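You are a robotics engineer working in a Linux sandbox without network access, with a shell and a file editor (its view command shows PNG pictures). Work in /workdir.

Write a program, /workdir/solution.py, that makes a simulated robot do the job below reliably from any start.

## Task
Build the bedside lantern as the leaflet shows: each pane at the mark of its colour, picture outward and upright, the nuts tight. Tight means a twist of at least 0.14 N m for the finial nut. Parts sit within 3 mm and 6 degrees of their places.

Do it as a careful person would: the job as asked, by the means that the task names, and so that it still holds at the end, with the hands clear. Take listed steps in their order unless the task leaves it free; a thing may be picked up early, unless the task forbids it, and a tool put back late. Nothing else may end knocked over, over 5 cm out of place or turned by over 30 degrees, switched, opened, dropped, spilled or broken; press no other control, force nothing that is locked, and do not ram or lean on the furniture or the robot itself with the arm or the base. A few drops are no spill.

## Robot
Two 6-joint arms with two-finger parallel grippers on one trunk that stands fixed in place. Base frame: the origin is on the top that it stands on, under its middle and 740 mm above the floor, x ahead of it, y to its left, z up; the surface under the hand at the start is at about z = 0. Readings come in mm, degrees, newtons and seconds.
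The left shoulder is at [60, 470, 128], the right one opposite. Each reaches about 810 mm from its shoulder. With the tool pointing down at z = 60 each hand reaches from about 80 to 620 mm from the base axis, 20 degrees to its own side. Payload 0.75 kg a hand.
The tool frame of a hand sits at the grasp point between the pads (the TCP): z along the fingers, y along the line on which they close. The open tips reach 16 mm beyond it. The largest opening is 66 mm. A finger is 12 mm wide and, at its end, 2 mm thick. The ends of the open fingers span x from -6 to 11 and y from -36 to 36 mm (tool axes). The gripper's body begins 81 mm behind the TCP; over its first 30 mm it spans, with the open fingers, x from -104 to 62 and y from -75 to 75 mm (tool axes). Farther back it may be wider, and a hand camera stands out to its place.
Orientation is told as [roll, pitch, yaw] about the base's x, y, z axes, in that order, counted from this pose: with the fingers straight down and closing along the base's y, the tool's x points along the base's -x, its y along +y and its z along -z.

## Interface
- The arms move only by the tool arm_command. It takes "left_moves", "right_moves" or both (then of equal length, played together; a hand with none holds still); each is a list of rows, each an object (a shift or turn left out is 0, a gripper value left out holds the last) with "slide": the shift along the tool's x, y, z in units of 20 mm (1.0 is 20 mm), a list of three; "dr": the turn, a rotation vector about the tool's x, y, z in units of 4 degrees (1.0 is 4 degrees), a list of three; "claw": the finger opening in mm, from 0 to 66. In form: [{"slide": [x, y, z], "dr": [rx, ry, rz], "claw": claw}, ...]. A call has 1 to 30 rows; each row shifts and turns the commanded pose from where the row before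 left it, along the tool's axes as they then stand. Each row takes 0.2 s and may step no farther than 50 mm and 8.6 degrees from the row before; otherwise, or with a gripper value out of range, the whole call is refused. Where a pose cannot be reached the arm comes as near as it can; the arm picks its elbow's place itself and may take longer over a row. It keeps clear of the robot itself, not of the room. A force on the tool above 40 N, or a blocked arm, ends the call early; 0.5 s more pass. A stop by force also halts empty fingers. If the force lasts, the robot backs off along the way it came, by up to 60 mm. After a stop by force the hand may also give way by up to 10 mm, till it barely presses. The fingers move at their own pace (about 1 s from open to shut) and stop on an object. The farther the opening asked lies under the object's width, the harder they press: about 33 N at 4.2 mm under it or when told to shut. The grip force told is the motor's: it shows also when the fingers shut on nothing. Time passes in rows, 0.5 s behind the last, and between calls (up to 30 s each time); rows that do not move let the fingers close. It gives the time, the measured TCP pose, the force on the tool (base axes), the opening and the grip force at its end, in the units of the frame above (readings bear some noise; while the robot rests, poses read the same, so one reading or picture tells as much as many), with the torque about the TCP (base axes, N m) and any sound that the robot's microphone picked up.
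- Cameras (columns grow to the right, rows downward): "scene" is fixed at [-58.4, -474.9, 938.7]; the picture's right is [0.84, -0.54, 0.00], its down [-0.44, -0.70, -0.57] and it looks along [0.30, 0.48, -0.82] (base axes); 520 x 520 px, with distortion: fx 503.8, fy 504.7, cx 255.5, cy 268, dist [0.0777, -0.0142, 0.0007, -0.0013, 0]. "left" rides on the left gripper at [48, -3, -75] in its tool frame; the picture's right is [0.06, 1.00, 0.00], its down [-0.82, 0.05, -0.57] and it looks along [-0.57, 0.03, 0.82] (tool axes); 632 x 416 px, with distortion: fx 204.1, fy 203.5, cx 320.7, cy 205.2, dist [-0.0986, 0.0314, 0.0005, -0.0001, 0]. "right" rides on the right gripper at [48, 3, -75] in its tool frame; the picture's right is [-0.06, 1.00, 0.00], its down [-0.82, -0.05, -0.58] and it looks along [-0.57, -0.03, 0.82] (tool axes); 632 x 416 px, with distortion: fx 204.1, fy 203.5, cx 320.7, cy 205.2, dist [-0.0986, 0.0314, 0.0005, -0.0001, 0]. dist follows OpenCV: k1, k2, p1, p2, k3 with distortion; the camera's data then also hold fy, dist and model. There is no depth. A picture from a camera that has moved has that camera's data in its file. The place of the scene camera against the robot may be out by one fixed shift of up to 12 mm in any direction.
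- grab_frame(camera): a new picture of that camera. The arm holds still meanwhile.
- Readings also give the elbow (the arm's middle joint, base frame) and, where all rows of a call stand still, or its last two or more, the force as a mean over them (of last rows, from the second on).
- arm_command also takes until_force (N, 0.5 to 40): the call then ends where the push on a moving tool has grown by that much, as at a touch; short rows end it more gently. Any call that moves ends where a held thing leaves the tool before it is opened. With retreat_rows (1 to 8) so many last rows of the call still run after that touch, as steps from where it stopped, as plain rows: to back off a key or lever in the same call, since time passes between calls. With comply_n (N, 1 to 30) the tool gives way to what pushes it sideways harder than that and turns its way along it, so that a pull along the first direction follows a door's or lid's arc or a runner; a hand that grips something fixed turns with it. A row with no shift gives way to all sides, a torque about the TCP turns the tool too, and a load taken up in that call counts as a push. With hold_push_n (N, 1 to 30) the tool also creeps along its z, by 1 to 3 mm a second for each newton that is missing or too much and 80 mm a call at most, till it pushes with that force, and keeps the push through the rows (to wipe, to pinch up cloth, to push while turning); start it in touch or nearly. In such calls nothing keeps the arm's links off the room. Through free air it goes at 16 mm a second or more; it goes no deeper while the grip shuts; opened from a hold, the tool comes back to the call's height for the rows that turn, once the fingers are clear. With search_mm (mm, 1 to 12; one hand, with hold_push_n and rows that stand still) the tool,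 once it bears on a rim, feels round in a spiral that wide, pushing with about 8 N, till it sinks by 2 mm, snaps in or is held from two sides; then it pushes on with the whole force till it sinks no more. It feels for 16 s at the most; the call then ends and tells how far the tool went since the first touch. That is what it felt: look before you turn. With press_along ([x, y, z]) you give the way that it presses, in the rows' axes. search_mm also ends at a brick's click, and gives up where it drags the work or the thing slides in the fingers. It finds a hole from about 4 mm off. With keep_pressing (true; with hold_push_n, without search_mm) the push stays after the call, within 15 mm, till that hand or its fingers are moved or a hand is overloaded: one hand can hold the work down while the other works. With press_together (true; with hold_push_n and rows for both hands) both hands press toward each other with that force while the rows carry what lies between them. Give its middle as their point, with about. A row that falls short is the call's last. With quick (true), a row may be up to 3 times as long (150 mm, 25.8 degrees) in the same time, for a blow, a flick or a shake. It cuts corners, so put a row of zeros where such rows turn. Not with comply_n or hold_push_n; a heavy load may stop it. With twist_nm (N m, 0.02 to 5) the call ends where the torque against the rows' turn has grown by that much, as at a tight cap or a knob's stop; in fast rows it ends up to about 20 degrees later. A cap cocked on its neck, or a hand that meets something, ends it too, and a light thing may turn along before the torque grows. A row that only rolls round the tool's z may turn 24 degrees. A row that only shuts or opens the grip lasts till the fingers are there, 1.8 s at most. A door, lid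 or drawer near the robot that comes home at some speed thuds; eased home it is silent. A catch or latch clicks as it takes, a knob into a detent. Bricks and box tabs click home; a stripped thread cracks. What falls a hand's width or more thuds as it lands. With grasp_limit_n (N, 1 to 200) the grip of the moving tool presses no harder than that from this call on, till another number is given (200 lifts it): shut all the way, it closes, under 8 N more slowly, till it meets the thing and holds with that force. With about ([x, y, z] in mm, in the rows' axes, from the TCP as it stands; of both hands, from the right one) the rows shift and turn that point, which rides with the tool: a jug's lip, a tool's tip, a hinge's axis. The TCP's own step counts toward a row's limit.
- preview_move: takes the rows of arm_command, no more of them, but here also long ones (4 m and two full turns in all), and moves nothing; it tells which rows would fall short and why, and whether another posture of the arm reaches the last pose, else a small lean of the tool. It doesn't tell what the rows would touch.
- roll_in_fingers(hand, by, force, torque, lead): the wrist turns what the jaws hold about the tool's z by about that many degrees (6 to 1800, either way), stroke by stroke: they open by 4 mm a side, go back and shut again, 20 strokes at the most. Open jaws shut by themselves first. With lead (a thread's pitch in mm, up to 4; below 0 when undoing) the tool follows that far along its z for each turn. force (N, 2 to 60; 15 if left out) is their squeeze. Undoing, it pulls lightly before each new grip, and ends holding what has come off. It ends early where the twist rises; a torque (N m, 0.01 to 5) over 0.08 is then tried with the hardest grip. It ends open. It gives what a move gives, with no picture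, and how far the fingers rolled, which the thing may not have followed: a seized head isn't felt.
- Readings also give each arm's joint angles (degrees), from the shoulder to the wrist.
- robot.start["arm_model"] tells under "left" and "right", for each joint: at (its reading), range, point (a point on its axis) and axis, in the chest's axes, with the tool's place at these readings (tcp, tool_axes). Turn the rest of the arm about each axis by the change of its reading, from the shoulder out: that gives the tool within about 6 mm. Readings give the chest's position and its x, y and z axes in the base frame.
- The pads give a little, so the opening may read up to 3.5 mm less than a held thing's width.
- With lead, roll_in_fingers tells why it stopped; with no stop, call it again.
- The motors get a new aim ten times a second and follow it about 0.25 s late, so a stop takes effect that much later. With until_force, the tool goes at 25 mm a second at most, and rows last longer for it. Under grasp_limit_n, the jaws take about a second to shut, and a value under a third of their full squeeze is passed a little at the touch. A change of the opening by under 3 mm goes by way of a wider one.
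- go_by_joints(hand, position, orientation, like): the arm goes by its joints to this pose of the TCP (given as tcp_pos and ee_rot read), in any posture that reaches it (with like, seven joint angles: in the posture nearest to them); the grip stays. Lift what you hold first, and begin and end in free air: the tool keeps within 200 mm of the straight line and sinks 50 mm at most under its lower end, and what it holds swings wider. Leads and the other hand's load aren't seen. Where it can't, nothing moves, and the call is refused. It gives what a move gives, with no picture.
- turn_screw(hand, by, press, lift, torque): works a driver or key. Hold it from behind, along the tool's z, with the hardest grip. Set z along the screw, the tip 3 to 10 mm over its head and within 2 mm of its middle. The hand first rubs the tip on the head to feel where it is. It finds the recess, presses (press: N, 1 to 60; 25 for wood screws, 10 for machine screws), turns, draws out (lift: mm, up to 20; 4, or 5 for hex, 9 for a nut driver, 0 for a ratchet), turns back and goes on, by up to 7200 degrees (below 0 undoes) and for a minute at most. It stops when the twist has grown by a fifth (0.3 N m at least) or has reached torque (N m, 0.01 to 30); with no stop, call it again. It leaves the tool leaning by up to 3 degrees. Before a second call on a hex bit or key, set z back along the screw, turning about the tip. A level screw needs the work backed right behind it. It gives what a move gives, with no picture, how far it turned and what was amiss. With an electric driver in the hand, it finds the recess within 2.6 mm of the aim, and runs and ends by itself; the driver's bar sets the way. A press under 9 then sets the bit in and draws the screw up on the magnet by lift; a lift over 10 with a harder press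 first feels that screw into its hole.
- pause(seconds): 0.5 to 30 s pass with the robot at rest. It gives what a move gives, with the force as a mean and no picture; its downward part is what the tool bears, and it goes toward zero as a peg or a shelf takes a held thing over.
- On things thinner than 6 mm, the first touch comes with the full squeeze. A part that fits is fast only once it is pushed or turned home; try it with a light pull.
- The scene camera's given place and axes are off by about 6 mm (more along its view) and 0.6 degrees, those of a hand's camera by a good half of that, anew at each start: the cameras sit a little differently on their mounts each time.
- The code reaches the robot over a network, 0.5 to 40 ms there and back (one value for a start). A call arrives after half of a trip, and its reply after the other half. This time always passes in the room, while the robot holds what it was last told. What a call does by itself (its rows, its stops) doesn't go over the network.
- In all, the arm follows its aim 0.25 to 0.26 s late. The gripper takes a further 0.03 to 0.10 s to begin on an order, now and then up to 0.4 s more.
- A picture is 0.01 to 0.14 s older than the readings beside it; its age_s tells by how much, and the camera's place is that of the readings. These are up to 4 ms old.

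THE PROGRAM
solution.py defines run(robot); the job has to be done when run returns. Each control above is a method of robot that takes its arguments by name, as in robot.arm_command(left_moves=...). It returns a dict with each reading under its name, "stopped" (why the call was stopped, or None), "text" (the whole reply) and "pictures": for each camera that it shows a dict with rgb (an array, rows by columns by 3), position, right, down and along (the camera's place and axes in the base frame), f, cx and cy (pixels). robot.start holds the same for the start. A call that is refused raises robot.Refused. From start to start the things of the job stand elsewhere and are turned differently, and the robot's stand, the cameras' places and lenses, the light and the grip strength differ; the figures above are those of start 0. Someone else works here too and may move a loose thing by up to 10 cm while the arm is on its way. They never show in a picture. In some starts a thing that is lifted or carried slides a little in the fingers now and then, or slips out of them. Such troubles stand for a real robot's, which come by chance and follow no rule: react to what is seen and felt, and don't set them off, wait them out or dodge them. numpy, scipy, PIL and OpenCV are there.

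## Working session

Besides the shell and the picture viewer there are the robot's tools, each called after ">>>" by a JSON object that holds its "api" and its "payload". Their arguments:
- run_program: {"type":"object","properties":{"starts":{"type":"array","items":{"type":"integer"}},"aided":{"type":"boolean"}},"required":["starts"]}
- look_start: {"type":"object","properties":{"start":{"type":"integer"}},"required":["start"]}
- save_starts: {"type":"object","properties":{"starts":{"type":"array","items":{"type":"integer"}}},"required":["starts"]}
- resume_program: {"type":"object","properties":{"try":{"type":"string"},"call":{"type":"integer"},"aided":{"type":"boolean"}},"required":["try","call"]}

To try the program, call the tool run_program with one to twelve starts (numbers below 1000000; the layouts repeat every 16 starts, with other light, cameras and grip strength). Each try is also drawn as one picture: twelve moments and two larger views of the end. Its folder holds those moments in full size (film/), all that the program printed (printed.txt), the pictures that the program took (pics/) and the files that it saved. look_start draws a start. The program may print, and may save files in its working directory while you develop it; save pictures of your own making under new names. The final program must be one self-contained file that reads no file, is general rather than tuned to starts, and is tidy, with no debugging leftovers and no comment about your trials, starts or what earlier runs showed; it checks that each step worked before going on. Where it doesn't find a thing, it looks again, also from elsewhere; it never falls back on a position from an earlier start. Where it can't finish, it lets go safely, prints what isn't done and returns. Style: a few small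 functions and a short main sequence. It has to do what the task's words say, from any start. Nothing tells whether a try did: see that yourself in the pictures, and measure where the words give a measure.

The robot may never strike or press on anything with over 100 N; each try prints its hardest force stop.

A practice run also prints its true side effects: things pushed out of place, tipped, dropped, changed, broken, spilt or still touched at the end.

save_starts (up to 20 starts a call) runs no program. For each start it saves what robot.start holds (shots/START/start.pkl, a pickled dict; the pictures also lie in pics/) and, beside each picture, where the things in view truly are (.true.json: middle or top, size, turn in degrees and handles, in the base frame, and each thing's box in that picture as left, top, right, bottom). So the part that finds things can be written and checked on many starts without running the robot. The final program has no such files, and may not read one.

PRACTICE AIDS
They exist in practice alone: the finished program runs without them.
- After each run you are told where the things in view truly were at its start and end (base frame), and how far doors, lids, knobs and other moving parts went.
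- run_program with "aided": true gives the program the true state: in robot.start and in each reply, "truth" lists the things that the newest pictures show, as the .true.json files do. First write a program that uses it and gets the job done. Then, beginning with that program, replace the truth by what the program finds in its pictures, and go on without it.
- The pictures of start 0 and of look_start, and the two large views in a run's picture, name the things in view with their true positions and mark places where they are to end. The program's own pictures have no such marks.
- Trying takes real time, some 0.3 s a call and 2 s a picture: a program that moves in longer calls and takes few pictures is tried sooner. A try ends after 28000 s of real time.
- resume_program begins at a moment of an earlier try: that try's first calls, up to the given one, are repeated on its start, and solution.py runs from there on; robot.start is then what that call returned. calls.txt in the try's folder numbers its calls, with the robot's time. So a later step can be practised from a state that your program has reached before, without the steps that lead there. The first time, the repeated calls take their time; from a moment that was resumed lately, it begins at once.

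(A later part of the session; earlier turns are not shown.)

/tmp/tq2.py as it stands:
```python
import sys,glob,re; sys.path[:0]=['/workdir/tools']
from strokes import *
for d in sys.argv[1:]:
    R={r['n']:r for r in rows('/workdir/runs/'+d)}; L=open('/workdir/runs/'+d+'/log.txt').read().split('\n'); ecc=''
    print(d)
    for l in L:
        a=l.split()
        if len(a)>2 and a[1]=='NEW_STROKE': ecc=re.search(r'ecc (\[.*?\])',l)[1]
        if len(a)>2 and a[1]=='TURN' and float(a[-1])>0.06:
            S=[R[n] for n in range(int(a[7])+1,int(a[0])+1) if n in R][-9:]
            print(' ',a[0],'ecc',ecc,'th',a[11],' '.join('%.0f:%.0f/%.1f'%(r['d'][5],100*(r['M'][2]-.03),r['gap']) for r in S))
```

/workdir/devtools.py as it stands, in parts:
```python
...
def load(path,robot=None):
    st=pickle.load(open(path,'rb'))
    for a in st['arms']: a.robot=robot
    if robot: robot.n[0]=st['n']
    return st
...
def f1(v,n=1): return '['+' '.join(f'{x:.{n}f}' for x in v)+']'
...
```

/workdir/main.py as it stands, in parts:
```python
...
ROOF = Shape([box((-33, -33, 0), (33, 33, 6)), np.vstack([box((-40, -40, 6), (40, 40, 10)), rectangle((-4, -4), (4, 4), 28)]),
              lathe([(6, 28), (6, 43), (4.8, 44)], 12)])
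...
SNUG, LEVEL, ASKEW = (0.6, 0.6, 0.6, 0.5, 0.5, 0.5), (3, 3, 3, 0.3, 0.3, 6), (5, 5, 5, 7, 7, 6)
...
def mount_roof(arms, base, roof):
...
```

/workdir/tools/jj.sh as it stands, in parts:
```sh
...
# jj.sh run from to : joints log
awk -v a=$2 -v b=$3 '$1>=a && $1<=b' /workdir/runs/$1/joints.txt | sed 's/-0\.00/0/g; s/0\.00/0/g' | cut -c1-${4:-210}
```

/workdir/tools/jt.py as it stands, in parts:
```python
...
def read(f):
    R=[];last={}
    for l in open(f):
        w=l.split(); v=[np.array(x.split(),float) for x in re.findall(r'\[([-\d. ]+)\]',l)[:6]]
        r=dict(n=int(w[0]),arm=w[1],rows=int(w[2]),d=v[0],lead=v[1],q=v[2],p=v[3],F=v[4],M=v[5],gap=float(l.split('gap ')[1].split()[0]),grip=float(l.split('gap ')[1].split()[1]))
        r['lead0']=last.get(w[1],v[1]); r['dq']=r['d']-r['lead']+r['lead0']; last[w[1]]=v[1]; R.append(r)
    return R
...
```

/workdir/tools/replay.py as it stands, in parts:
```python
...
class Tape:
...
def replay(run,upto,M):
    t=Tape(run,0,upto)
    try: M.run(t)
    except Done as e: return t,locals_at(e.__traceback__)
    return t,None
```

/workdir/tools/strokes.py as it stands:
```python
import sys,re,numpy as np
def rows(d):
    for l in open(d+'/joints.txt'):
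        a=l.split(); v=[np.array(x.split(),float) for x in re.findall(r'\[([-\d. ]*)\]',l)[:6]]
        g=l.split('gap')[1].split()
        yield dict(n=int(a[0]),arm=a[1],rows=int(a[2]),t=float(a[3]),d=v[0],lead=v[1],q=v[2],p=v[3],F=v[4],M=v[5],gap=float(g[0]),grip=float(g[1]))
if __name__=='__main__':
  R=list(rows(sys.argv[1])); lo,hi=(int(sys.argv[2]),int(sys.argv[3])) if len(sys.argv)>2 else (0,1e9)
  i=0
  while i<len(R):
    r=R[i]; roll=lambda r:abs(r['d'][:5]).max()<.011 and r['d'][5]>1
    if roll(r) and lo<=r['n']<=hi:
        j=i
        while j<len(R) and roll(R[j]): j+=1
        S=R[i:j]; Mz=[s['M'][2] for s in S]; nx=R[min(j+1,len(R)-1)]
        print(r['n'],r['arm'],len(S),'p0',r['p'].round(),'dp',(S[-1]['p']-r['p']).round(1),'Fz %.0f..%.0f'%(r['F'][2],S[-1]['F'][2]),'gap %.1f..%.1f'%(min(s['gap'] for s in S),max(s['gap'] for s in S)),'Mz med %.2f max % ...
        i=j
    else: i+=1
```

```bash
cd /workdir; awk '$1>=98 && $1<=112' runs/052_start154/log.txt | cut -c1-200; awk '$1>=95 && $1<=112' runs/052_start154/joints.txt | cut -c1-260; tail -12 runs/052_start154/log.txt | cut -c1-200; ls runs/052_start154 | head -80 | tr '\n' ' '
```

```text
98   along -1.4 at [0.6 -0.7 1.6] [-0.2 0.5 0.1] F [-8 -11 8] gap 36.3 
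100  track r 0.67 [-0.0 -0.1 0.1 0.0 0.0 0.0] tilt 0.2
100  track l 0.75 [0.0 0.1 -0.0 -0.0 0.0 0.0] tilt 0.2
100  look r base:0.68/0.1 top frame:0.93/0.1
100  look l candle:0.72/0.0
102  look r candle:0.70/0.5
102  look l candle:0.87/0.1
102 CHECK_HOLD r t 129.9 gap 36.3 [381.1 -11.8 57.8] [0.1 0.0 1.0 -0.2 0.2 -0.1] true[382 -12 56]y81.0t1 d[4 -1 -1]
102 INSERTED candle depth 4 at [0.5 -0.8 1.1] [-0.3 0.8 0.1] true[382 -12 56]y81.0t1 d[4 -1 -1]
102 SET_DOWN r t 129.9 gap 36.3 [381.1 -11.8 57.8] [0.1 0.0 1.0 -0.2 0.2 -0.1] true[382 -12 56]y81.0t1 d[4 -1 -1]
106  track r 0.71 [-0.1 -1.3 -0.0 0.1 0.0 -0.0] tilt 0.3
106  look r candle:0.65/0.1
108  track r 0.61 [-14.6 0.8 0.2 -0.2 0.5 0.2] tilt 0.6
108  look r candle:0.64/0.2
110   along 35.1 at [15.3 0.2 36.1] [0.2 0.4 0.4] F [0 1 -4] gap 36.3 
112   go_by_joints right None clock 141.7
95 r 3 126.5 d [0.00 0.31 -0.00 0.00 0.00 0.00] lead [-0.16 -0.33 -0.70 0.13 0.24 -0.14] q [55 60 35 -0 86 77] p [380.7 -12.1 57.8] F [1 2 5] M [-0.05 0.15 -0.01] gap 36.3 24.6
96 r 3 127.6 d [0.00 0.31 0.00 0.00 0.00 0.00] lead [-0.09 -0.20 -0.36 -0.03 -0.06 0.15] q [55 60 35 -0 86 77] p [380.8 -12.1 57.8] F [-8 -10 2] M [0.14 -0.20 0.01] gap 36.3 24.9
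97 r 3 128.7 d [0.00 0.31 -0.00 -0.00 0.00 0.00] lead [-0.05 0.06 -0.28 -0.13 -0.12 0.10] q [55 60 35 -0 86 77] p [380.9 -12.1 57.8] F [1 2 10] M [-0.15 0.03 -0.04] gap 36.3 24.6
98 r 3 129.9 d [0.00 0.31 0.00 -0.00 0.00 0.00] lead [-0.08 0.01 0.41 -0.06 -0.73 0.16] q [55 60 34 -0 87 77] p [380.9 -12.0 57.8] F [-8 -11 8] M [0.17 -0.17 -0.02] gap 36.3 24.9
103 r 3 131.6 d [0.03 -1.47 -1.06 0.16 0.78 -0.15] lead [-0.01 -1.52 -0.52 -0.00 -0.06 0.05] q [55 60 34 0 87 77] p [380.8 -11.9 57.9] F [-0 -1 -2] M [0.11 -0.18 0.01] gap 36.3 25.2
104 l 12 134.6 d [8.84 -31.79 -4.89 -31.06 74.89 45.25] lead [0.49 -0.33 -0.50 -0.08 -0.04 0.38] q [-59 -28 102 -0 106 -1] p [134.1 344.4 282.5] F [-0 -1 -3] M [-0.15 -0.16 0.02] gap 65.9 0.0
105 r 3 135.7 d [1.40 -3.37 5.26 -0.82 -2.97 1.58] lead [0.94 -2.44 0.62 0.14 -0.22 0.17] q [55 58 38 -1 84 78] p [377.9 -14.3 60.4] F [11 15 -1] M [-0.02 0.06 -0.01] gap 36.3 24.9
107 r 2 136.8 d [0.99 -0.45 1.01 0.15 0.22 0.20] lead [0.30 -1.76 -0.19 0.05 0.33 0.16] q [57 57 40 -1 84 78] p [361.4 -9.0 62.0] F [9 12 2] M [0.03 -0.04 -0.03] gap 36.3 24.7
109 r 1 137.7 d [-0.30 0.20 -0.19 0.02 -0.43 -0.09] lead [0.00 -1.48 -0.51 0.06 0.05 0.07] q [57 57 40 -1 84 78] p [361.4 -8.9 62.1] F [6 11 2] M [-0.17 0.04 -0.01] gap 36.3 24.6
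110 r 5 139.2 d [0.08 -1.55 -4.92 0.00 5.29 0.03] lead [0.06 -2.17 -1.08 0.06 0.13 0.14] q [57 56 36 -1 89 78] p [361.0 -9.3 93.1] F [0 1 -4] M [0.17 0.01 0.01] gap 36.3 24.5
111 r 6 141.0 d [-1.45 -4.10 -14.37 -0.58 18.63 -1.36] lead [0.04 -2.87 0.95 0.09 -0.70 0.02] q [55 53 19 -1 109 77] p [360.9 -38.1 209.8] F [4 6 -0] M [0.07 0.04 -0.01] gap 36.3 25.3
206  track l 0.77 [0.0 -0.1 -0.0 0.0 0.0 -0.0] tilt 0.1
206  look r candle:0.93/0.7
206  look l post:0.76/0.1
208  look r post:0.92/0.3
208  look l post:0.76/0.1
208 CHECK_HOLD r t 226.6 gap 21.1 [410.3 -86.2 117.9] [-2.8 0.3 -3.6 0.3 0.0 -0.5] true[414 -83 87]y-109.0t1 d[3 -1 -0]
208 INSERTED post depth 136 at [0.2 -0.7 -0.0] [0.5 0.6 0.1] true[414 -83 87]y-109.0t1 d[3 -1 -0]
208 SET_DOWN r t 226.6 gap 21.1 [410.3 -86.2 117.9] [-2.8 0.3 -3.6 0.3 0.0 -0.5] true[414 -83 87]y-109.0t1 d[3 -1 -0]
212 RELEASE r t 232.7 gap 38.2 [408.8 -85.2 188.1] [-55.0 55.0 18.0 -0.0 -0.0 -90.0] true[414 -83 87]y-109.0t1 d[4 0 -0]
212 DONE post t 198.0 cpu 27 base [375.3 -14.0 9.0 -0.1 0.1 161.9]
saved s02 at call 212
END 214 cpu 27
calls.txt film film.png joints.txt log.txt main_copy.txt o0056r.jpg o0058r.jpg o0061r.jpg o0069l.jpg o0069r.jpg o0073l.jpg o0073r.jpg o0079l.jpg o0079r.jpg o0081l.jpg o0081r.jpg o0086l.jpg o0086r.jpg o0100l.jpg o0100r.jpg o0102l.jpg o0102r.jpg o0106r.jpg o0108r.jpg o0114l.jpg o0114r.jpg o0120l.jpg o0120r.jpg o0122l.jpg o0122r.jpg o0127l.jpg o0127r.jpg o0140l.jpg o0140r.jpg o0142l.jpg o0142r.jpg o0151r.jpg o0154r.jpg o0163l.jpg o0163r.jpg o0167l.jpg o0167r.jpg o0169l.jpg o0169r.jpg o0174l.jpg o0174r.jpg o0188l.jpg o0188r.jpg o0190l.jpg o0190r.jpg o0193l.jpg o0193r.jpg o0195l.jpg o0195r.jpg o0206l.jpg o0206r.jpg o0208l.jpg o0208r.jpg pics printed.txt replies.pkl s00.pkl s01.pkl s02.pkl solution.py t0106r.jpg t0108r.jpg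 
```

```bash
cd /workdir; for s in 152 157 159 147; do echo == $s; a=$(grep -n "^SITE" runs/052_start$s/log.txt | cut -d: -f1); b=$(grep -n "SLIDE_BASE" runs/052_start$s/log.txt | cut -d: -f1); n0=$(sed -n "$((a-1))p" runs/052_start$s/log.txt | cut -d' ' -f1); n1=$(sed -n "${b}p" runs/052_start$s/log.txt | cut -d' ' -f1); awk -v a=$n0 -v b=$n1 '$1>=a && $1<=b' runs/052_start$s/joints.txt | sed 's/ d \[[^]]*\]//; s/ M \[[^]]*\]//' | cut -c1-160 | head -16; done
```

```text
== 152
102 l 3 137.6 lead [0.03 -1.50 -0.32 -0.02 -0.08 0.03] q [-56 51 52 1 78 -68] p [356.2 35.7 54.5] F [-3 3 -1] gap 36.4 29.1
103 r 16 141.4 lead [-0.34 -0.53 -0.60 0.22 -0.08 -0.58] q [62 -28 102 -4 106 -0] p [134.9 -344.7 281.5] F [1 0 -3] gap 66.0 0.1
104 l 3 142.6 lead [-0.99 -2.24 0.28 -0.29 -0.13 -0.08] q [-56 50 54 1 77 -69] p [352.3 38.0 55.4] F [11 -12 -1] gap 36.4 29.3
106 l 2 143.7 lead [-1.44 -1.95 -0.02 -0.63 -0.13 0.04] q [-57 49 55 1 76 -69] p [345.6 37.9 55.7] F [4 0 -3] gap 36.4 28.6
108 l 2 144.8 lead [-1.84 -2.02 0.03 -0.88 0.03 0.20] q [-58 49 56 1 76 -70] p [339.5 36.2 54.5] F [10 -7 -1] gap 36.4 28.7
110 l 2 145.9 lead [-1.85 -1.82 -0.21 -0.92 -0.05 0.23] q [-59 48 58 1 75 -71] p [328.9 34.3 54.3] F [9 -8 -1] gap 36.4 28.2
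112 l 2 147.1 lead [-2.07 -1.87 -0.10 -0.84 -0.08 -0.11] q [-60 47 58 1 75 -71] p [320.4 31.4 54.3] F [11 -8 0] gap 36.4 29.2
114 l 2 148.2 lead [-1.83 -1.73 -0.32 -0.71 0.26 -0.27] q [-61 47 59 1 75 -73] p [308.0 27.1 54.4] F [6 -3 -4] gap 36.4 28.6
116 l 2 149.3 lead [-2.06 -1.75 -0.26 -0.71 -0.05 -0.16] q [-62 47 60 1 74 -74] p [299.0 24.4 54.4] F [10 -8 -0] gap 36.4 29.0
118 l 2 150.4 lead [-2.09 -1.92 0.04 -0.88 -0.15 0.11] q [-63 46 60 1 74 -75] p [289.6 20.5 54.3] F [8 -5 -2] gap 36.4 28.9
120 l 2 151.5 lead [-2.00 -2.13 0.42 -0.87 -0.55 0.17] q [-65 46 61 1 74 -76] p [278.3 17.0 54.2] F [9 -8 -0] gap 36.4 29.0
122 l 2 152.6 lead [-1.88 -1.96 0.17 -1.14 -0.39 0.14] q [-66 45 62 1 73 -77] p [267.2 14.6 54.4] F [8 -9 -0] gap 36.4 28.8
124 l 2 153.7 lead [-1.58 -1.16 -0.72 -0.76 0.35 -0.22] q [-67 45 62 1 73 -78] p [256.8 10.0 54.6] F [3 2 -4] gap 36.4 28.8
== 157
97 r 3 127.1 lead [-0.00 -1.22 -0.47 -0.03 0.02 0.06] q [78 40 72 -3 67 -82] p [162.2 -3.1 52.5] F [2 6 0] gap 36.4 32.3
98 l 13 130.3 lead [-0.04 -0.15 -0.98 -0.18 0.11 -0.08] q [-59 -28 102 -1 103 1] p [135.1 346.1 280.6] F [-0 0 -4] gap 66.0 0.1
99 r 3 131.4 lead [-1.20 -0.27 -1.20 -0.42 -0.59 -0.59] q [78 40 72 -3 67 -83] p [163.9 -2.2 52.6] F [-5 -12 2] gap 36.4 31.9
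101 r 2 132.5 lead [-1.24 -0.29 -1.04 -0.49 -0.18 -0.10] q [77 40 71 -3 66 -84] p [174.2 0.9 53.2] F [-4 -6 0] gap 36.4 32.2
103 r 2 133.5 lead [-1.77 -0.21 -1.03 -0.56 0.02 0.42] q [76 41 69 -2 67 -82] p [180.5 3.4 53.9] F [-6 -6 2] gap 36.4 31.8
105 r 2 134.5 lead [-1.91 -0.37 -0.88 -0.39 0.08 0.35] q [74 43 67 -0 69 -80] p [191.4 5.3 53.3] F [-8 -8 -0] gap 36.4 31.9
107 r 2 135.6 lead [-2.22 -0.37 -0.84 -0.46 -0.00 -0.51] q [73 43 66 -0 69 -87] p [199.0 6.1 53.4] F [-9 -9 -1] gap 36.4 31.5
109 r 2 136.6 lead [-1.80 -0.43 -0.72 -0.81 -0.08 0.05] q [72 43 65 0 69 -95] p [212.0 5.3 53.5] F [-5 -4 -0] gap 36.4 31.9
111 r 3 137.8 lead [-2.40 -0.39 -0.80 -1.13 -0.19 -0.01] q [71 44 64 0 70 -104] p [216.7 5.7 53.4] F [-9 -9 1] gap 36.4 31.8
113 r 2 138.8 lead [-3.26 -0.38 -0.89 -1.22 -0.13 -0.52] q [71 44 64 -0 70 -109] p [219.4 7.3 53.1] F [-11 -9 1] gap 36.4 32.3
115 r 2 139.9 lead [-4.22 -0.34 -0.93 -1.36 -0.30 -0.86] q [71 45 63 0 70 -112] p [221.0 8.3 53.2] F [-15 -12 4] gap 36.4 31.6
== 159
106 r 3 133.8 lead [-0.06 -1.28 -0.60 0.05 0.15 -0.14] q [75 45 63 -1 72 47] p [193.2 11.1 52.3] F [1 2 -2] gap 36.7 22.9
107 l 13 137.0 lead [-0.46 -0.42 0.18 0.03 0.09 -0.44] q [-57 -28 102 -3 105 1] p [136.1 345.5 280.9] F [3 -2 3] gap 65.9 0.0
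108 r 3 138.1 lead [-1.26 -1.86 -0.27 -0.34 0.05 -0.45] q [75 44 65 -1 71 46] p [194.5 9.1 52.9] F [-1 13 -2] gap 36.7 22.7
110 r 3 139.3 lead [-2.21 -0.60 -0.47 -0.45 -0.47 -0.36] q [74 44 64 0 72 44] p [197.7 9.2 53.8] F [-8 -9 0] gap 36.7 23.2
112 r 3 140.6 lead [-1.58 -1.87 -0.01 -0.82 -0.33 -0.22] q [72 44 65 1 71 44] p [212.4 3.2 52.6] F [-0 11 -1] gap 36.7 23.2
114 r 3 142.0 lead [-2.42 -1.58 -0.42 -0.77 -0.04 0.66] q [70 43 66 2 69 47] p [218.6 0.1 53.0] F [-3 11 1] gap 36.7 23.1
116 r 3 143.2 lead [-2.61 -1.51 -0.38 -0.86 -0.49 -0.47] q [69 43 67 2 69 53] p [229.1 -5.8 53.2] F [-5 7 1] gap 36.7 22.9
118 r 3 144.5 lead [-3.95 -1.56 -0.24 -1.34 -0.72 0.50] q [69 43 67 2 69 57] p [230.1 -6.3 53.1] F [-7 4 0] gap 36.7 22.6
== 147
151 l 3 187.7 lead [-0.01 -1.53 -0.34 0.06 -0.01 -0.06] q [-62 55 45 3 80 -62] p [322.0 -0.9 56.1] F [0 -2 -1] gap 36.4 33.4
152 r 17 191.8 lead [0.14 -0.35 -0.13 -0.09 0.03 0.20] q [58 -27 102 -1 105 -3] p [135.2 -345.0 279.6] F [2 2 4] gap 65.9 0.2
153 l 3 192.9 lead [-0.77 -2.07 0.18 -0.42 0.20 -0.32] q [-62 52 49 3 77 -63] p [317.2 3.4 58.0] F [10 -14 -1] gap 36.4 33.3
155 l 2 194.0 lead [-1.32 -1.99 0.10 -0.59 0.45 -0.03] q [-62 52 51 3 77 -64] p [311.9 5.8 57.3] F [11 -13 -0] gap 36.4 32.3
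157 l 2 195.2 lead [-1.40 -2.00 0.06 -0.73 0.21 0.04] q [-63 51 53 3 76 -64] p [301.9 7.5 56.1] F [7 -9 -2] gap 36.4 32.8
159 l 2 196.2 lead [-1.75 -1.93 0.11 -0.68 0.17 -0.03] q [-64 49 55 2 75 -65] p [293.9 9.0 56.0] F [9 -12 1] gap 36.4 33.0
161 l 2 197.3 lead [-1.91 -1.97 0.30 -0.74 -0.10 0.09] q [-65 48 57 3 74 -66] p [284.7 9.6 55.9] F [9 -11 1] gap 36.4 33.2
163 l 2 198.3 lead [-1.93 -1.63 -0.13 -0.61 0.20 -0.15] q [-66 47 58 3 74 -66] p [273.7 9.4 56.1] F [8 -10 -2] gap 36.4 33.5
165 l 2 199.3 lead [-2.00 -1.90 0.51 -0.93 -0.28 -0.08] q [-67 47 60 3 73 -67] p [264.7 8.5 56.0] F [8 -9 1] gap 36.4 33.5
167 l 2 200.4 lead [-2.20 -1.94 0.71 -0.96 -0.56 -0.00] q [-68 46 61 3 73 -68] p [255.7 8.9 56.0] F [8 -10 0] gap 36.4 33.3
169 l 2 201.4 lead [-2.33 -1.66 0.31 -0.87 -0.07 0.07] q [-69 45 63 2 71 -69] p [245.9 8.8 55.7] F [10 -8 1] gap 36.4 32.9
```

```bash
cd /workdir; export OMP_NUM_THREADS=1; python3 /tmp/tq2.py $(cd runs; ls -d 052_* | grep -v 154) | cut -c1-150
```

```text
052_start145
  898 ecc [1.8 0.4 10.5] th -0.07 15:4/18.2 5:4/18.2 5:-1/18.2 5:1/18.2 5:10/18.2 5:7/18.2 5:17/18.2 5:23/18.2 5:26/18.2
  1113 ecc [1.3 0.2 10.2] th -0.10 5:0/18.2 5:1/18.2 5:8/18.2 5:5/18.2 5:11/18.2 5:11/18.2 5:15/18.2 5:17/18.2 5:26/18.2
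  1317 ecc [1.2 -0.2 9.5] th -0.11 5:-2/18.2 5:0/18.2 5:2/18.2 5:9/18.2 5:6/18.2 5:13/18.2 5:16/18.2 5:22/18.2 5:25/18.2
  1558 ecc [0.8 0.2 10.2] th -0.10 5:-3/18.2 5:1/18.2 5:0/18.2 5:2/18.2 5:4/18.2 5:6/18.2 5:13/18.2 5:19/18.2 5:27/18.2
052_start146
  948 ecc [1.3 -0.2 9.3] th -0.13 5:2/18.2 5:7/18.2 5:5/18.2 5:5/18.2 5:11/18.2 5:11/18.2 5:20/18.2 5:20/18.2 5:28/18.2
  1139 ecc [1.7 -0.2 9.0] th -0.07 15:2/18.1 5:6/18.1 5:6/18.1 5:8/18.1 5:7/18.1 5:12/18.1 5:16/18.1 5:21/18.1 5:22/18.1
  1299 ecc [1.4 0.2 10.1] th -0.12 5:3/18.2 5:1/18.2 5:7/18.2 5:8/18.2 5:9/18.2 5:14/18.2 5:16/18.2 5:22/18.2 5:21/18.2
  1528 ecc [0.9 -0.8 9.7] th -0.13 5:6/19.0 5:11/19.0 5:10/19.0 5:6/18.7 5:-5/18.0 5:13/17.8 5:13/17.8 5:26/17.8 5:24/17.8
052_start147
  1134 ecc [0.1 -0.2 9.1] th -0.17 5:1/18.1 5:4/18.1 5:5/18.1 5:8/18.1 5:9/18.1 5:17/18.1 5:15/18.1 5:22/18.1 5:23/18.2
  1333 ecc [1.9 0.4 8.6] th -0.10 5:2/18.1 5:3/18.1 5:3/18.1 5:3/18.1 5:7/18.1 5:13/18.1 5:14/18.1 5:24/18.1 5:24/18.2
  1484 ecc [1.6 0.1 8.8] th -0.12 5:0/18.1 5:8/18.1 5:2/18.1 5:7/18.1 5:8/18.1 5:15/18.1 5:18/18.1 5:19/18.1 5:24/18.2
  1674 ecc [1.7 0.2 9.5] th -0.07 15:-6/18.1 5:0/18.1 5:1/18.1 5:7/18.1 5:7/18.1 5:10/18.1 5:17/18.1 5:21/18.1 5:26/18.2
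052_start148
  1122 ecc [2.0 -0.5 9.2] th -0.10 5:4/18.2 5:7/18.2 5:11/18.2 5:9/18.2 5:12/18.2 5:16/18.2 5:15/18.2 5:20/18.2 5:27/18.2
  1327 ecc [2.0 0.1 9.7] th -0.13 5:5/19.0 5:4/19.0 5:2/18.6 5:7/18.2 5:8/18.2 5:14/17.9 5:19/18.2 5:21/18.2 5:21/18.2
  1483 ecc [2.2 0.1 11.9] th -0.12 5:1/18.2 5:6/18.2 5:10/18.2 5:11/18.2 5:10/18.2 5:13/18.2 5:15/18.2 5:20/18.2 5:26/18.2
  1683 ecc [1.1 -0.6 8.6] th -0.08 5:0/18.2 5:5/18.2 5:7/18.2 5:6/18.2 5:7/18.2 5:10/18.2 5:14/18.2 5:22/18.2 5:28/18.2
052_start151
  927 ecc [1.3 -0.2 9.9] th -0.13 5:3/18.1 5:5/18.1 5:8/18.1 5:10/18.1 5:12/18.1 5:12/18.1 5:17/18.1 5:16/18.1 5:27/18.1
  1129 ecc [2.2 0.0 9.2] th -0.12 5:-1/18.6 5:5/18.6 5:7/18.4 5:10/18.2 5:7/18.1 5:13/18.1 5:15/18.1 5:23/18.1 5:19/18.1
  1337 ecc [1.9 0.2 10.4] th -0.17 5:2/18.1 5:1/18.1 5:8/18.1 5:8/18.1 5:10/18.1 5:11/18.1 5:19/18.1 5:16/18.1 5:28/18.1
  1506 ecc [1.8 0.3 10.2] th -0.13 5:1/18.2 5:-2/18.2 5:1/18.2 5:4/18.2 5:3/18.2 5:9/18.2 5:19/18.2 5:16/18.2 5:24/18.2
052_start152
  928 ecc [1.9 -0.1 8.4] th -0.13 5:5/18.2 5:4/18.2 5:7/18.2 5:8/18.2 5:14/18.2 5:12/18.2 5:21/18.2 5:22/18.2 5:23/18.2
  1113 ecc [2.1 0.6 9.4] th -0.10 5:4/18.2 5:3/18.2 5:8/18.2 5:11/18.2 5:9/18.2 5:10/18.2 5:17/18.2 5:20/18.2 5:24/18.2
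  1269 ecc [2.1 -0.1 7.8] th -0.16 5:2/18.2 5:6/18.2 5:12/18.2 5:10/18.2 5:15/18.2 5:12/18.2 5:18/18.2 5:22/18.2 5:26/18.2
  1469 ecc [1.5 0.3 9.5] th -0.06 15:1/18.2 15:4/18.2 5:10/18.2 5:10/18.2 5:14/18.2 5:20/18.2 5:13/18.2 5:19/18.5 5:18/18.7
052_start156
  998 ecc [1.4 0.0 8.8] th -0.16 5:18/18.9 5:13/18.9 5:10/18.9 5:5/18.6 5:4/18.3 5:9/18.3 5:18/18.0 5:19/18.0 5:23/18.0
  1211 ecc [1.6 -1.0 11.8] th -0.08 5:4/18.3 5:4/18.3 5:4/18.3 5:5/18.3 5:8/18.3 5:10/18.3 5:14/18.3 5:20/18.3 5:24/18.3
  1406 ecc [1.5 -0.0 9.5] th -0.06 15:2/18.0 15:7/18.0 5:6/18.0 5:9/18.0 5:12/18.0 5:13/18.0 5:17/18.0 5:20/18.0 5:24/18.0
  1624 ecc [1.2 0.0 9.7] th -0.29 5:0/18.0 5:-1/18.0 5:3/18.0 5:5/18.0 5:7/18.0 5:9/18.0 5:15/18.0 5:19/18.0 5:29/18.0
052_start157
  896 ecc [0.9 -0.4 10.5] th -0.07 15:2/18.2 5:6/18.2 5:0/18.2 5:5/18.2 5:6/18.2 5:14/18.2 5:17/18.2 5:21/18.2 5:22/18.2
  1152 ecc [1.9 0.4 8.3] th -0.15 5:0/18.0 5:1/18.0 5:5/18.0 5:6/18.0 5:8/18.0 5:12/18.0 5:17/18.0 5:21/18.0 5:29/18.0
  1310 ecc [1.4 0.5 9.2] th -0.10 5:0/18.0 5:0/18.0 5:5/18.0 5:8/18.0 5:10/18.0 5:15/18.0 5:16/18.0 5:19/18.0 5:26/18.0
  1502 ecc [0.8 -0.0 9.3] th -0.05 15:-1/18.2 15:-1/18.2 15:2/18.0 5:2/18.0 5:10/18.0 5:11/18.2 5:15/18.2 5:22/18.2 5:26/18.0
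052_start158
  1036 ecc [0.9 0.2 8.2] th -0.02 15:4/18.0 15:-1/18.0 15:6/18.0 15:2/18.0 15:8/18.0 5:9/18.0 5:16/18.0 5:18/18.0 5:24/18.0
  1203 ecc [2.2 0.8 11.4] th -0.11 5:2/18.0 5:3/18.0 5:3/18.0 5:8/18.0 5:10/18.0 5:12/18.0 5:12/18.0 5:19/18.0 5:28/18.0
  1364 ecc [1.9 0.1 9.9] th -0.04 15:-4/18.0 15:-1/18.0 15:7/18.0 15:8/18.0 5:11/18.0 5:12/18.0 5:16/18.0 5:17/18.0 5:28/18.0
  1528 ecc [1.6 -0.1 9.3] th -0.12 5:-3/18.0 5:-3/18.0 5:2/18.0 5:4/18.0 5:8/18.0 5:13/18.0 5:15/18.0 5:18/18.0 5:30/18.0
052_start159
  933 ecc [1.9 -0.2 10.8] th -0.08 5:7/18.2 5:1/18.2 5:3/18.2 5:9/18.2 5:11/18.2 5:12/18.2 5:20/18.2 5:19/18.4 5:18/18.6
  1111 ecc [2.4 -0.1 8.3] th -0.34 5:1/18.2 5:-1/18.2 5:5/18.2 5:4/18.2 5:2/18.2 5:7/18.2 5:10/18.2 5:11/18.2 5:13/18.2
  1123 ecc [0.9 0.1 11.7] th -0.37 5:20/18.2 5:22/18.2 5:17/18.8
  1281 ecc [1.5 0.5 9.0] th -0.07 15:4/18.2 5:6/18.2 5:6/18.2 5:14/18.2 5:13/18.2 5:13/18.4 5:17/18.4 5:22/18.6 5:20/18.8
  1439 ecc [1.7 -0.1 11.9] th -0.10 5:0/18.2 5:2/18.2 5:4/18.2 5:9/18.2 5:11/18.2 5:17/18.2 5:20/18.2 5:12/18.6 5:17/18.8
  1450 ecc [1.4 -0.2 10.3] th -0.13 5:25/18.4 5:18/18.8 5:17/19.0
052_start161
  940 ecc [1.5 0.3 8.8] th -0.06 15:2/18.1 15:7/18.1 5:5/18.1 5:9/18.1 5:10/18.1 5:13/18.1 5:16/18.1 5:18/18.1 5:23/18.1
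  1160 ecc [1.4 0.1 8.1] th -0.06 15:-8/18.1 15:4/18.1 5:5/18.1 5:8/18.1 5:8/18.1 5:15/18.1 5:17/18.1 5:21/18.1 5:21/18.3
  1361 ecc [1.8 -0.7 8.5] th -0.10 5:2/18.1 5:3/18.1 5:9/18.1 5:10/18.1 5:12/18.1 5:15/18.1 5:15/18.1 5:19/18.1 5:28/18.1
  1612 ecc [1.8 -0.1 8.6] th -0.07 15:-8/18.1 5:-6/18.1 5:-3/18.1 5:-2/18.1 5:7/18.1 5:11/18.1 5:18/18.1 5:20/18.1 5:26/18.1
```

```bash
cd /workdir; awk '$1>=1618' runs/052_start161/log.txt | grep -v "track\|go_by\|steer\|along" | cut -c1-190 | head -70
```

```text
saved s00 at call 50
SITE [272.0 171.6 8.9] from [328.0 203.6 8.9 -0.2 -0.1 0.2]
saved s01 at call 162
saved s02 at call 218
saved s03 at call 284
saved s04 at call 345
saved s05 at call 405
saved s06 at call 465
saved s07 at call 530
saved s08 at call 594
saved s09 at call 680
saved s10 at call 741
saved s11 at call 944
saved s12 at call 1164
saved s13 at call 1365
saved s14 at call 1616
1622  look l roof:0.78/1.7
1622  look l roof:0.77/1.3
1622  look l roof:0.84/0.7
1622 INSPECT roof True [104.2 170.2 -1.3] tilt 0 true[103 168 22]y-52.0t0 d[-1 -2 1]
1622 PLAN roof [104 170 -1] left lean -0.0 effort [2, 0] to [265 194 149] last 1.5 s
1625  look l roof:0.90/0.4
1625  look l roof:0.91/0.1
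1628  look l roof:0.80/0.2
1628  look l roof:0.80/0.1
1633 TAKE_HOLD l t 1875.8 gap 12.9 [101.0 169.0 42.4] [0.2 0.0 -2.5 0.0 0.1 -0.0] true[103 168 22]y-52.0t0 d[-1 -1 1]
1637  look l roof:0.90/0.3
1637  look r roof:0.75/0.5
1637 CHECK_HOLD l t 1877.9 gap 12.9 [101.4 169.0 72.3] [0.4 0.5 -2.3 0.7 0.0 0.1] true[103 167 52]y-52.0t0 d[-2 -2 1]
1638 STOPPED left stopped in row 8 (left hand): the held thing left the tool; the commanded pose is now the measured one
1638 MISHAP in set_down the left arm was stopped on its way
1642 RELEASE l t 1885.7 gap 28.1 [108.9 163.9 260.0] [0.0 0.0 140.0 0.0 0.0 180.0] true[103 167 52]y-52.0t0 d[-162 -27 -118]
1642 BACK_OFF l t 1885.7 gap 28.1 [108.9 163.9 260.0] [0.0 0.0 140.0 0.0 0.0 180.0] true[103 167 52]y-52.0t0 d[-162 -27 -118]
1649  look l base:0.61/1.7
1649  look l base:0.66/1.8
1649  look l base:0.51/0.9
1649 INSPECT base True [264.2 191.3 9.1] tilt 0 true[262 189 86]y-85.0t0 d[-2 -3 -0]
1655  look l roof:0.61/1.2
1655  look l roof:0.48/0.8
1655  look l roof:0.39/0.0
1655 INSPECT roof True [257.1 185.5 145.9] tilt 1 true[104 161 22]y-53.0t0 d[-153 -24 -146]
1661  look l roof:0.57/1.7
1661  look l roof:0.43/0.5
1661  look l roof:0.42/1.0
1661 INSPECT roof True [257.6 185.6 146.2] tilt 1 true[104 161 22]y-53.0t0 d[-153 -25 -146]
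1661 PLAN roof [258 186 146] left lean -0.0 effort [0, 0] to [264 192 149] last 0.7 s
1663  look l base:0.77/1.3 roof:0.26/1.0
1663  look l roof:0.26/0.0
1663 MISHAP in take_hold the roof is not where it was
1667 RELEASE l t 1928.1 gap 28.1 [258.4 186.0 267.0] [257.6 185.6 146.2 0.2 -1.1 5.3] true[104 161 22]y-53.0t0 d[-153 -25 -146]
1667 BACK_OFF l t 1928.1 gap 28.1 [258.4 186.0 267.0] [257.6 185.6 146.2 0.2 -1.1 5.3] true[104 161 22]y-53.0t0 d[-153 -25 -146]
1673  look l base:0.72/1.8
1673  look l base:0.76/2.3
1673  look l base:0.68/0.7
1673 INSPECT base True [264.2 192.0 9.3] tilt 0 true[262 189 86]y-85.0t0 d[-2 -4 -0]
1679  look l roof:0.65/1.4
1679  look l roof:0.43/1.6
1679  look l roof:0.53/0.1
1679 INSPECT roof True [256.6 198.6 144.0] tilt 6 true[104 161 22]y-53.0t0 d[-152 -40 -144]
1679 PLAN roof [257 199 144] left lean -0.0 effort [0, 0] to [264 193 149] last 0.9 s
1681  look l base:0.80/1.8 roof:0.43/2.1
1681  look l roof:0.41/0.0
1684  look l base:0.78/0.3 roof:0.35/0.1
1684  look l roof:0.35/0.0
1687 MISHAP in take_hold the fingers have missed the roof
1691 RELEASE l t 1967.6 gap 28.1 [258.7 203.5 228.2] [257.3 198.7 144.3 -5.2 -1.4 5.5] true[104 161 22]y-53.0t0 d[-153 -40 -144]
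1691 BACK_OFF l t 1967.6 gap 28.1 [258.7 203.5 228.2] [257.3 198.7 144.3 -5.2 -1.4 5.5] true[104 161 22]y-53.0t0 d[-153 -40 -144]
1697  look l base:0.75/1.1
1697  look l base:0.76/1.3
1697  look l base:0.66/1.0
```

```bash
cd /workdir; python3 - <<'EOF'
import glob,re
import numpy as np
from collections import defaultdict
D=defaultdict(list)
for d in sorted(glob.glob('runs/05[0-2]_*')):
    L=open(d+'/log.txt').read().split('\n')
    for i,l in enumerate(L):
        a=l.split()
        if len(a)>3 and a[1]=='INSPECT':
            sh=[]
            for m in L[max(i-3,0):i]:
                if m.split()[:2]==[a[0],'look']: sh+= [float(x) for x in re.findall(r':([\d.]+)/',m)]
            z=re.search(r'\[([-\d. ]+)\]',l)[1].split(); dd=re.search(r' d\[([-\d. ]+)\]',l); e=np.linalg.norm([float(x) for x in dd[1].split()]) if dd else -1
            D[a[2],float(z[2])>100].append((round(np.mean(sh),2) if sh else 0,round(e),d[5:8]+d[14:],'T' if 'True' in l else 'F'))
for k,v in D.items(): print(k,len(v),sorted(v)[:9], 'median',sorted(v)[len(v)//2][0])
EOF
awk '$1>=1697 && $1 <1760' runs/052_start161/log.txt | grep "INSPECT\|PLAN\|DONE"| cut -c1-200; sed -n 80,124p src/b_shapes.py
```

```text
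('candle', False) 52 [(0, 93, '050126', 'F'), (np.float64(0.6), 2, '050114', 'T'), (np.float64(0.62), 2, '050116', 'T'), (np.float64(0.62), 4, '051130', 'T'), (np.float64(0.65), 6, '052146', 'T'), (np.float64(0.69), 3, '052148', 'T'), (np.float64(0.7), 3, '052156', 'T'), (np.float64(0.71), 5, '050124', 'T'), (np.float64(0.72), 1, '052156', 'T')] median 0.84
('base', False) 41 [(0, 23, '05097', 'F'), (0, 40, '05097', 'F'), (0, 175, '050117', 'F'), (0, 185, '050117', 'F'), (0, 212, '050117', 'F'), (0, 232, '050117', 'F'), (np.float64(0.59), 4, '052161', 'T'), (np.float64(0.67), 7, '050117', 'T'), (np.float64(0.69), 7, '050117', 'T')] median 0.83
('blue', False) 4 [(np.float64(0.7), 11, '050125', 'T'), (np.float64(0.8), 8, '050125', 'T'), (np.float64(0.83), 2, '050114', 'T'), (np.float64(0.84), 6, '050117', 'T')] median 0.83
('nut', False) 114 [(np.float64(0.55), 4, '052161', 'T'), (np.float64(0.68), 12, '051133', 'T'), (np.float64(0.69), 5, '050121', 'T'), (np.float64(0.75), 3, '052159', 'T'), (np.float64(0.76), 2, '050120', 'T'), (np.float64(0.76), 5, '05097', 'T'), (np.float64(0.76), 5, '051130', 'T'), (np.float64(0.77), 7, '051141', 'T'), (np.float64(0.77), 9, '051141', 'T')] median 0.88
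('nut', True) 10 [(np.float64(0.63), 3, '050114', 'T'), (np.float64(0.8), 8, '051141', 'T'), (np.float64(0.84), 9, '051141', 'T'), (np.float64(0.85), 5, '05097', 'T'), (np.float64(0.87), 4, '05097', 'T'), (np.float64(0.94), 6, '050115', 'T'), (np.float64(0.95), 4, '05097', 'T'), (np.float64(0.97), 6, '050115', 'T'), (np.float64(0.97), 6, '050115', 'T')] median 0.94
('roof', False) 25 [(np.float64(0.62), 12, '052161', 'T'), (np.float64(0.73), 2, '05097', 'T'), (np.float64(0.74), 5, '050126', 'T'), (np.float64(0.75), 6, '050121', 'T'), (np.float64(0.76), 9, '052146', 'T'), (np.float64(0.79), 4, '052158', 'T'), (np.float64(0.79), 6, '051130', 'T'), (np.float64(0.79), 8, '051141', 'T'), (np.float64(0.8), 2, '052161', 'T')] median 0.82
('roof', True) 28 [(np.float64(0.47), 213, '052161', 'T'), (np.float64(0.49), 213, '052161', 'T'), (np.float64(0.54), 213, '052161', 'T'), (np.float64(0.7), 5, '05097', 'T'), (np.float64(0.7), 6, '050126', 'T'), (np.float64(0.72), 6, '052146', 'T'), (np.float64(0.75), 4, '050124', 'T'), (np.float64(0.75), 5, '052161', 'T'), (np.float64(0.76), 4, '052159', 'T')] median 0.79
('green', False) 2 [(np.float64(0.87), 4, '050119', 'T'), (np.float64(0.89), 4, '050119', 'T')] median 0.89
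('post', False) 13 [(0, 28, '051129', 'F'), (0, 61, '051129', 'F'), (np.float64(0.46), 65, '050125', 'T'), (np.float64(0.51), 19, '050125', 'T'), (np.float64(0.78), 8, '050125', 'T'), (np.float64(0.82), 8, '050125', 'T'), (np.float64(0.85), 9, '050125', 'T'), (np.float64(0.86), 8, '050125', 'T'), (np.float64(0.87), 8, '050125', 'T')] median 0.85
('red', False) 1 [(0, 43, '050125', 'F')] median 0
1697 INSPECT base True [264.3 191.8 9.0] tilt 0 true[262 189 86]y-85.0t0 d[-2 -3 0]
1703 INSPECT roof True [113.6 156.8 2.2] tilt 5 true[104 161 22]y-53.0t0 d[-11 3 -2]
1703 PLAN roof [114 157 2] left lean 15.0 effort [0, 0] to [264 193 149] last 1.7 s
1751 DONE roof t 2043.3 cpu 313 base [264.7 192.9 9.1 -0.1 -0.0 5.1]
1757 INSPECT roof True [264.4 192.7 149.5] tilt 0 true[262 189 170]y5.0t0 d[-2 -4 -1]
def gap_among(these, those):
    return min((gap_between(*one, *other) for one in these for other in those), default=np.inf)


BOARD_TOP, BASE_TOP, ROD_TOP, PITCH, SOCKET = 9, 22, 154, 55, 18
POST_HEIGHT, PANE_HEIGHT, FRAME_HEIGHT, NUT_SINK, THREAD = 120, 115, 8, 3.3, 0.87
FRAME_SEAT = SOCKET + POST_HEIGHT
FRAME_TOP = FRAME_SEAT + FRAME_HEIGHT
ROD = lathe([(2.1, BASE_TOP), (2.1, ROD_TOP)], 12, (PITCH, PITCH))
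BASE = Shape([box((-80, -80, 0), (80, 80, BASE_TOP)), *fourfold(ROD)],
             fourfold(rectangle((64.9, -25.4), (74.9, 25.4), BASE_TOP)), 4)
POST = Shape([box((-11, -11, 0), (11, 11, POST_HEIGHT))],
             [circle(2.8, POST_HEIGHT, 12), *fourfold(rectangle((6.7, -2), (11, 2), POST_HEIGHT))])
PANE = Shape([box((-1.5, -48, 0), (1.5, 48, PANE_HEIGHT))])
FRAME = Shape([box((-75, -75, 0), (75, 75, FRAME_HEIGHT))],
              [rectangle((-34, -34), (34, 34), FRAME_HEIGHT), *fourfold(circle(2.8, FRAME_HEIGHT, 12, (PITCH, PITCH)))])
NUT = Shape([lathe([(9.8, 0), (9.8, 12.7), (2.2, 24)])], spacing=2)
CANDLE = Shape([lathe([(19, 0), (19, 38)]), lathe([(2, 38), (4.3, 45), (0.8, 58)], 12)])
ROOF = Shape([box((-33, -33, 0), (33, 33, 6)), np.vstack([box((-40, -40, 6), (40, 40, 10)), rectangle((-4, -4), (4, 4), 28)]),
              lathe([(6, 28), (6, 43), (4.8, 44)], 12)])

FINGER = np.array([(8.8, 0.25, 16.5), (-1.15, -0.12, 15.5), (15.2, 17.5, -19), (-18.5, 4.74, -31)])


def fingers(gap):
    return [(FINGER + gap / 2 * Y) * (1, side, 1) for side in (1, -1)]


@functools.lru_cache(None)
def jaws(gap):
    finger = np.vstack([rectangle((-2, 0), (9.5, 2.5), 16.5), box((-27, 0, -68), (27, 24, -35))]) + gap / 2 * Y
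    return Shape([finger, finger * (1, -1, 1)], spacing=6)


HOUSING = Shape([box((-31, -81, -100), (31, 81, -64)), box((27, -16, -97), (67, 16, -68)),
                 box((-110, -27, -139), (-36, 27, -80)), box((-36, -36, -228), (36, 36, -97))], spacing=12)
ARM_TUBE = Shape([box((-38, -38, -30), (38, 38, FOREARM - 30))], spacing=25)
BOARD_SIZE = np.array([340, 780])
BOARD = Shape([box((*-BOARD_SIZE / 2, 0), (*BOARD_SIZE / 2, BOARD_TOP - 2))], spacing=500)
LEAFLET = Shape([np.vstack([rectangle((200, -215), (400, 215), 0), rectangle((372, -215), (378, 215), 275)])], spacing=20)
TABLE = Shape([box((-400, -900, -100), (900, 900, -2)), box((830, -900, 0), (930, 900, 900))], spacing=500)
MAST = Shape([lathe([(57, 0), (57, 45), (38, 100)], 12), np.vstack([circle(25, 100, 8), circle(35, 900, 8, (-290, 0))])], spacing=15)
ARM_FOOT = Shape([box((-105, -105, -128), (105, 105, -105)), lathe([(116, -128), (114, -40), (100, 45)], 16)], spacing=20)
```

```bash
cd /workdir; export OMP_NUM_THREADS=1; cat > /tmp/roof.py <<'EOF'
import sys; sys.path[:0]=['/workdir','/workdir/tools']
from devtools import *
import replay
fa=M.fit_at
for run in sys.argv[1:]:
    t=replay.Tape(run,0,10**6); st=load(f'runs/{run}/s14.pkl',t); arms=st['arms']; base=st['base']
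    def fit_at(photos,thing,guess):
        r=fa(photos,thing,guess)
        if thing.shape is ROOF: print(run,t.n[0],thing.name,'found %.2f'%r[0],f1(r[1][:3,3],0),r[2]==LEVEL,flush=True)
        return r
    M.fit_at=fit_at
    try: M.mount_roof(arms,base,st['parts'][5])
    except replay.Done: print('done')
    except AssertionError as e: print(e)
EOF
(timeout 250 python3 /tmp/roof.py 052_start161 052_start146 052_start159 052_start145 > /tmp/r1.txt 2>&1 &) ; timeout 250 python3 /tmp/roof.py 052_start147 052_start148 052_start151 052_start152 052_start156 052_start157 052_start158 2>&1 | tail -40; sleep 5; cat /tmp/r1.txt
```

```text
052_start147 1684 roof found 0.92 [522 -430 2] True
052_start147 1732 roof found 0.89 [243 15 149] True
052_start148 1693 roof found 0.83 [150 -216 7] False
052_start148 1693 roof found 0.83 [150 -215 7] False
052_start148 1743 roof found 0.90 [249 2 148] True
052_start151 1516 roof found 0.91 [21 -129 2] True
052_start151 1567 roof found 0.85 [221 10 150] True
052_start152 1479 roof found 0.92 [223 -412 4] True
052_start152 1528 roof found 0.86 [266 8 150] True
052_start156 1634 roof found 0.96 [512 -374 1] True
052_start156 1690 roof found 0.86 [222 31 150] True
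052_start157 1512 roof found 0.84 [267 -417 8] False
052_start157 1512 roof found 0.85 [267 -417 8] False
052_start157 1566 roof found 0.87 [215 9 149] True
052_start158 1538 roof found 0.87 [178 -294 11] True
052_start158 1593 roof found 0.84 [245 -60 150] True
052_start161 1622 roof found 0.88 [104 170 -1] True
Trying again: the left arm was stopped on its way.
052_start161 1655 roof found 0.59 [258 186 145] False
052_start161 1661 roof found 0.57 [258 186 145] False
052_start161 1661 roof found 0.56 [130 177 -1] False
Trying again: the roof is not where it was.
052_start161 1679 roof found 0.57 [257 198 145] False
052_start161 1679 roof found 0.49 [135 185 8] False
Trying again: the fingers have missed the roof.
052_start161 1703 roof found 0.35 [256 200 148] False
052_start161 1703 roof found 0.61 [114 157 2] False
052_start161 1757 roof found 0.83 [264 193 149] True
052_start146 1538 roof found 0.77 [393 -361 10] False
052_start146 1538 roof found 0.76 [393 -362 10] False
052_start146 1585 roof found 0.80 [262 -9 150] True
052_start159 1461 roof found 0.82 [417 -426 6] False
052_start159 1461 roof found 0.81 [417 -426 6] False
052_start159 1509 roof found 0.82 [191 -23 147] True
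052_start145 1568 roof found 0.95 [106 170 -2] True
052_start145 1619 roof found 0.88 [268 186 149] True
```

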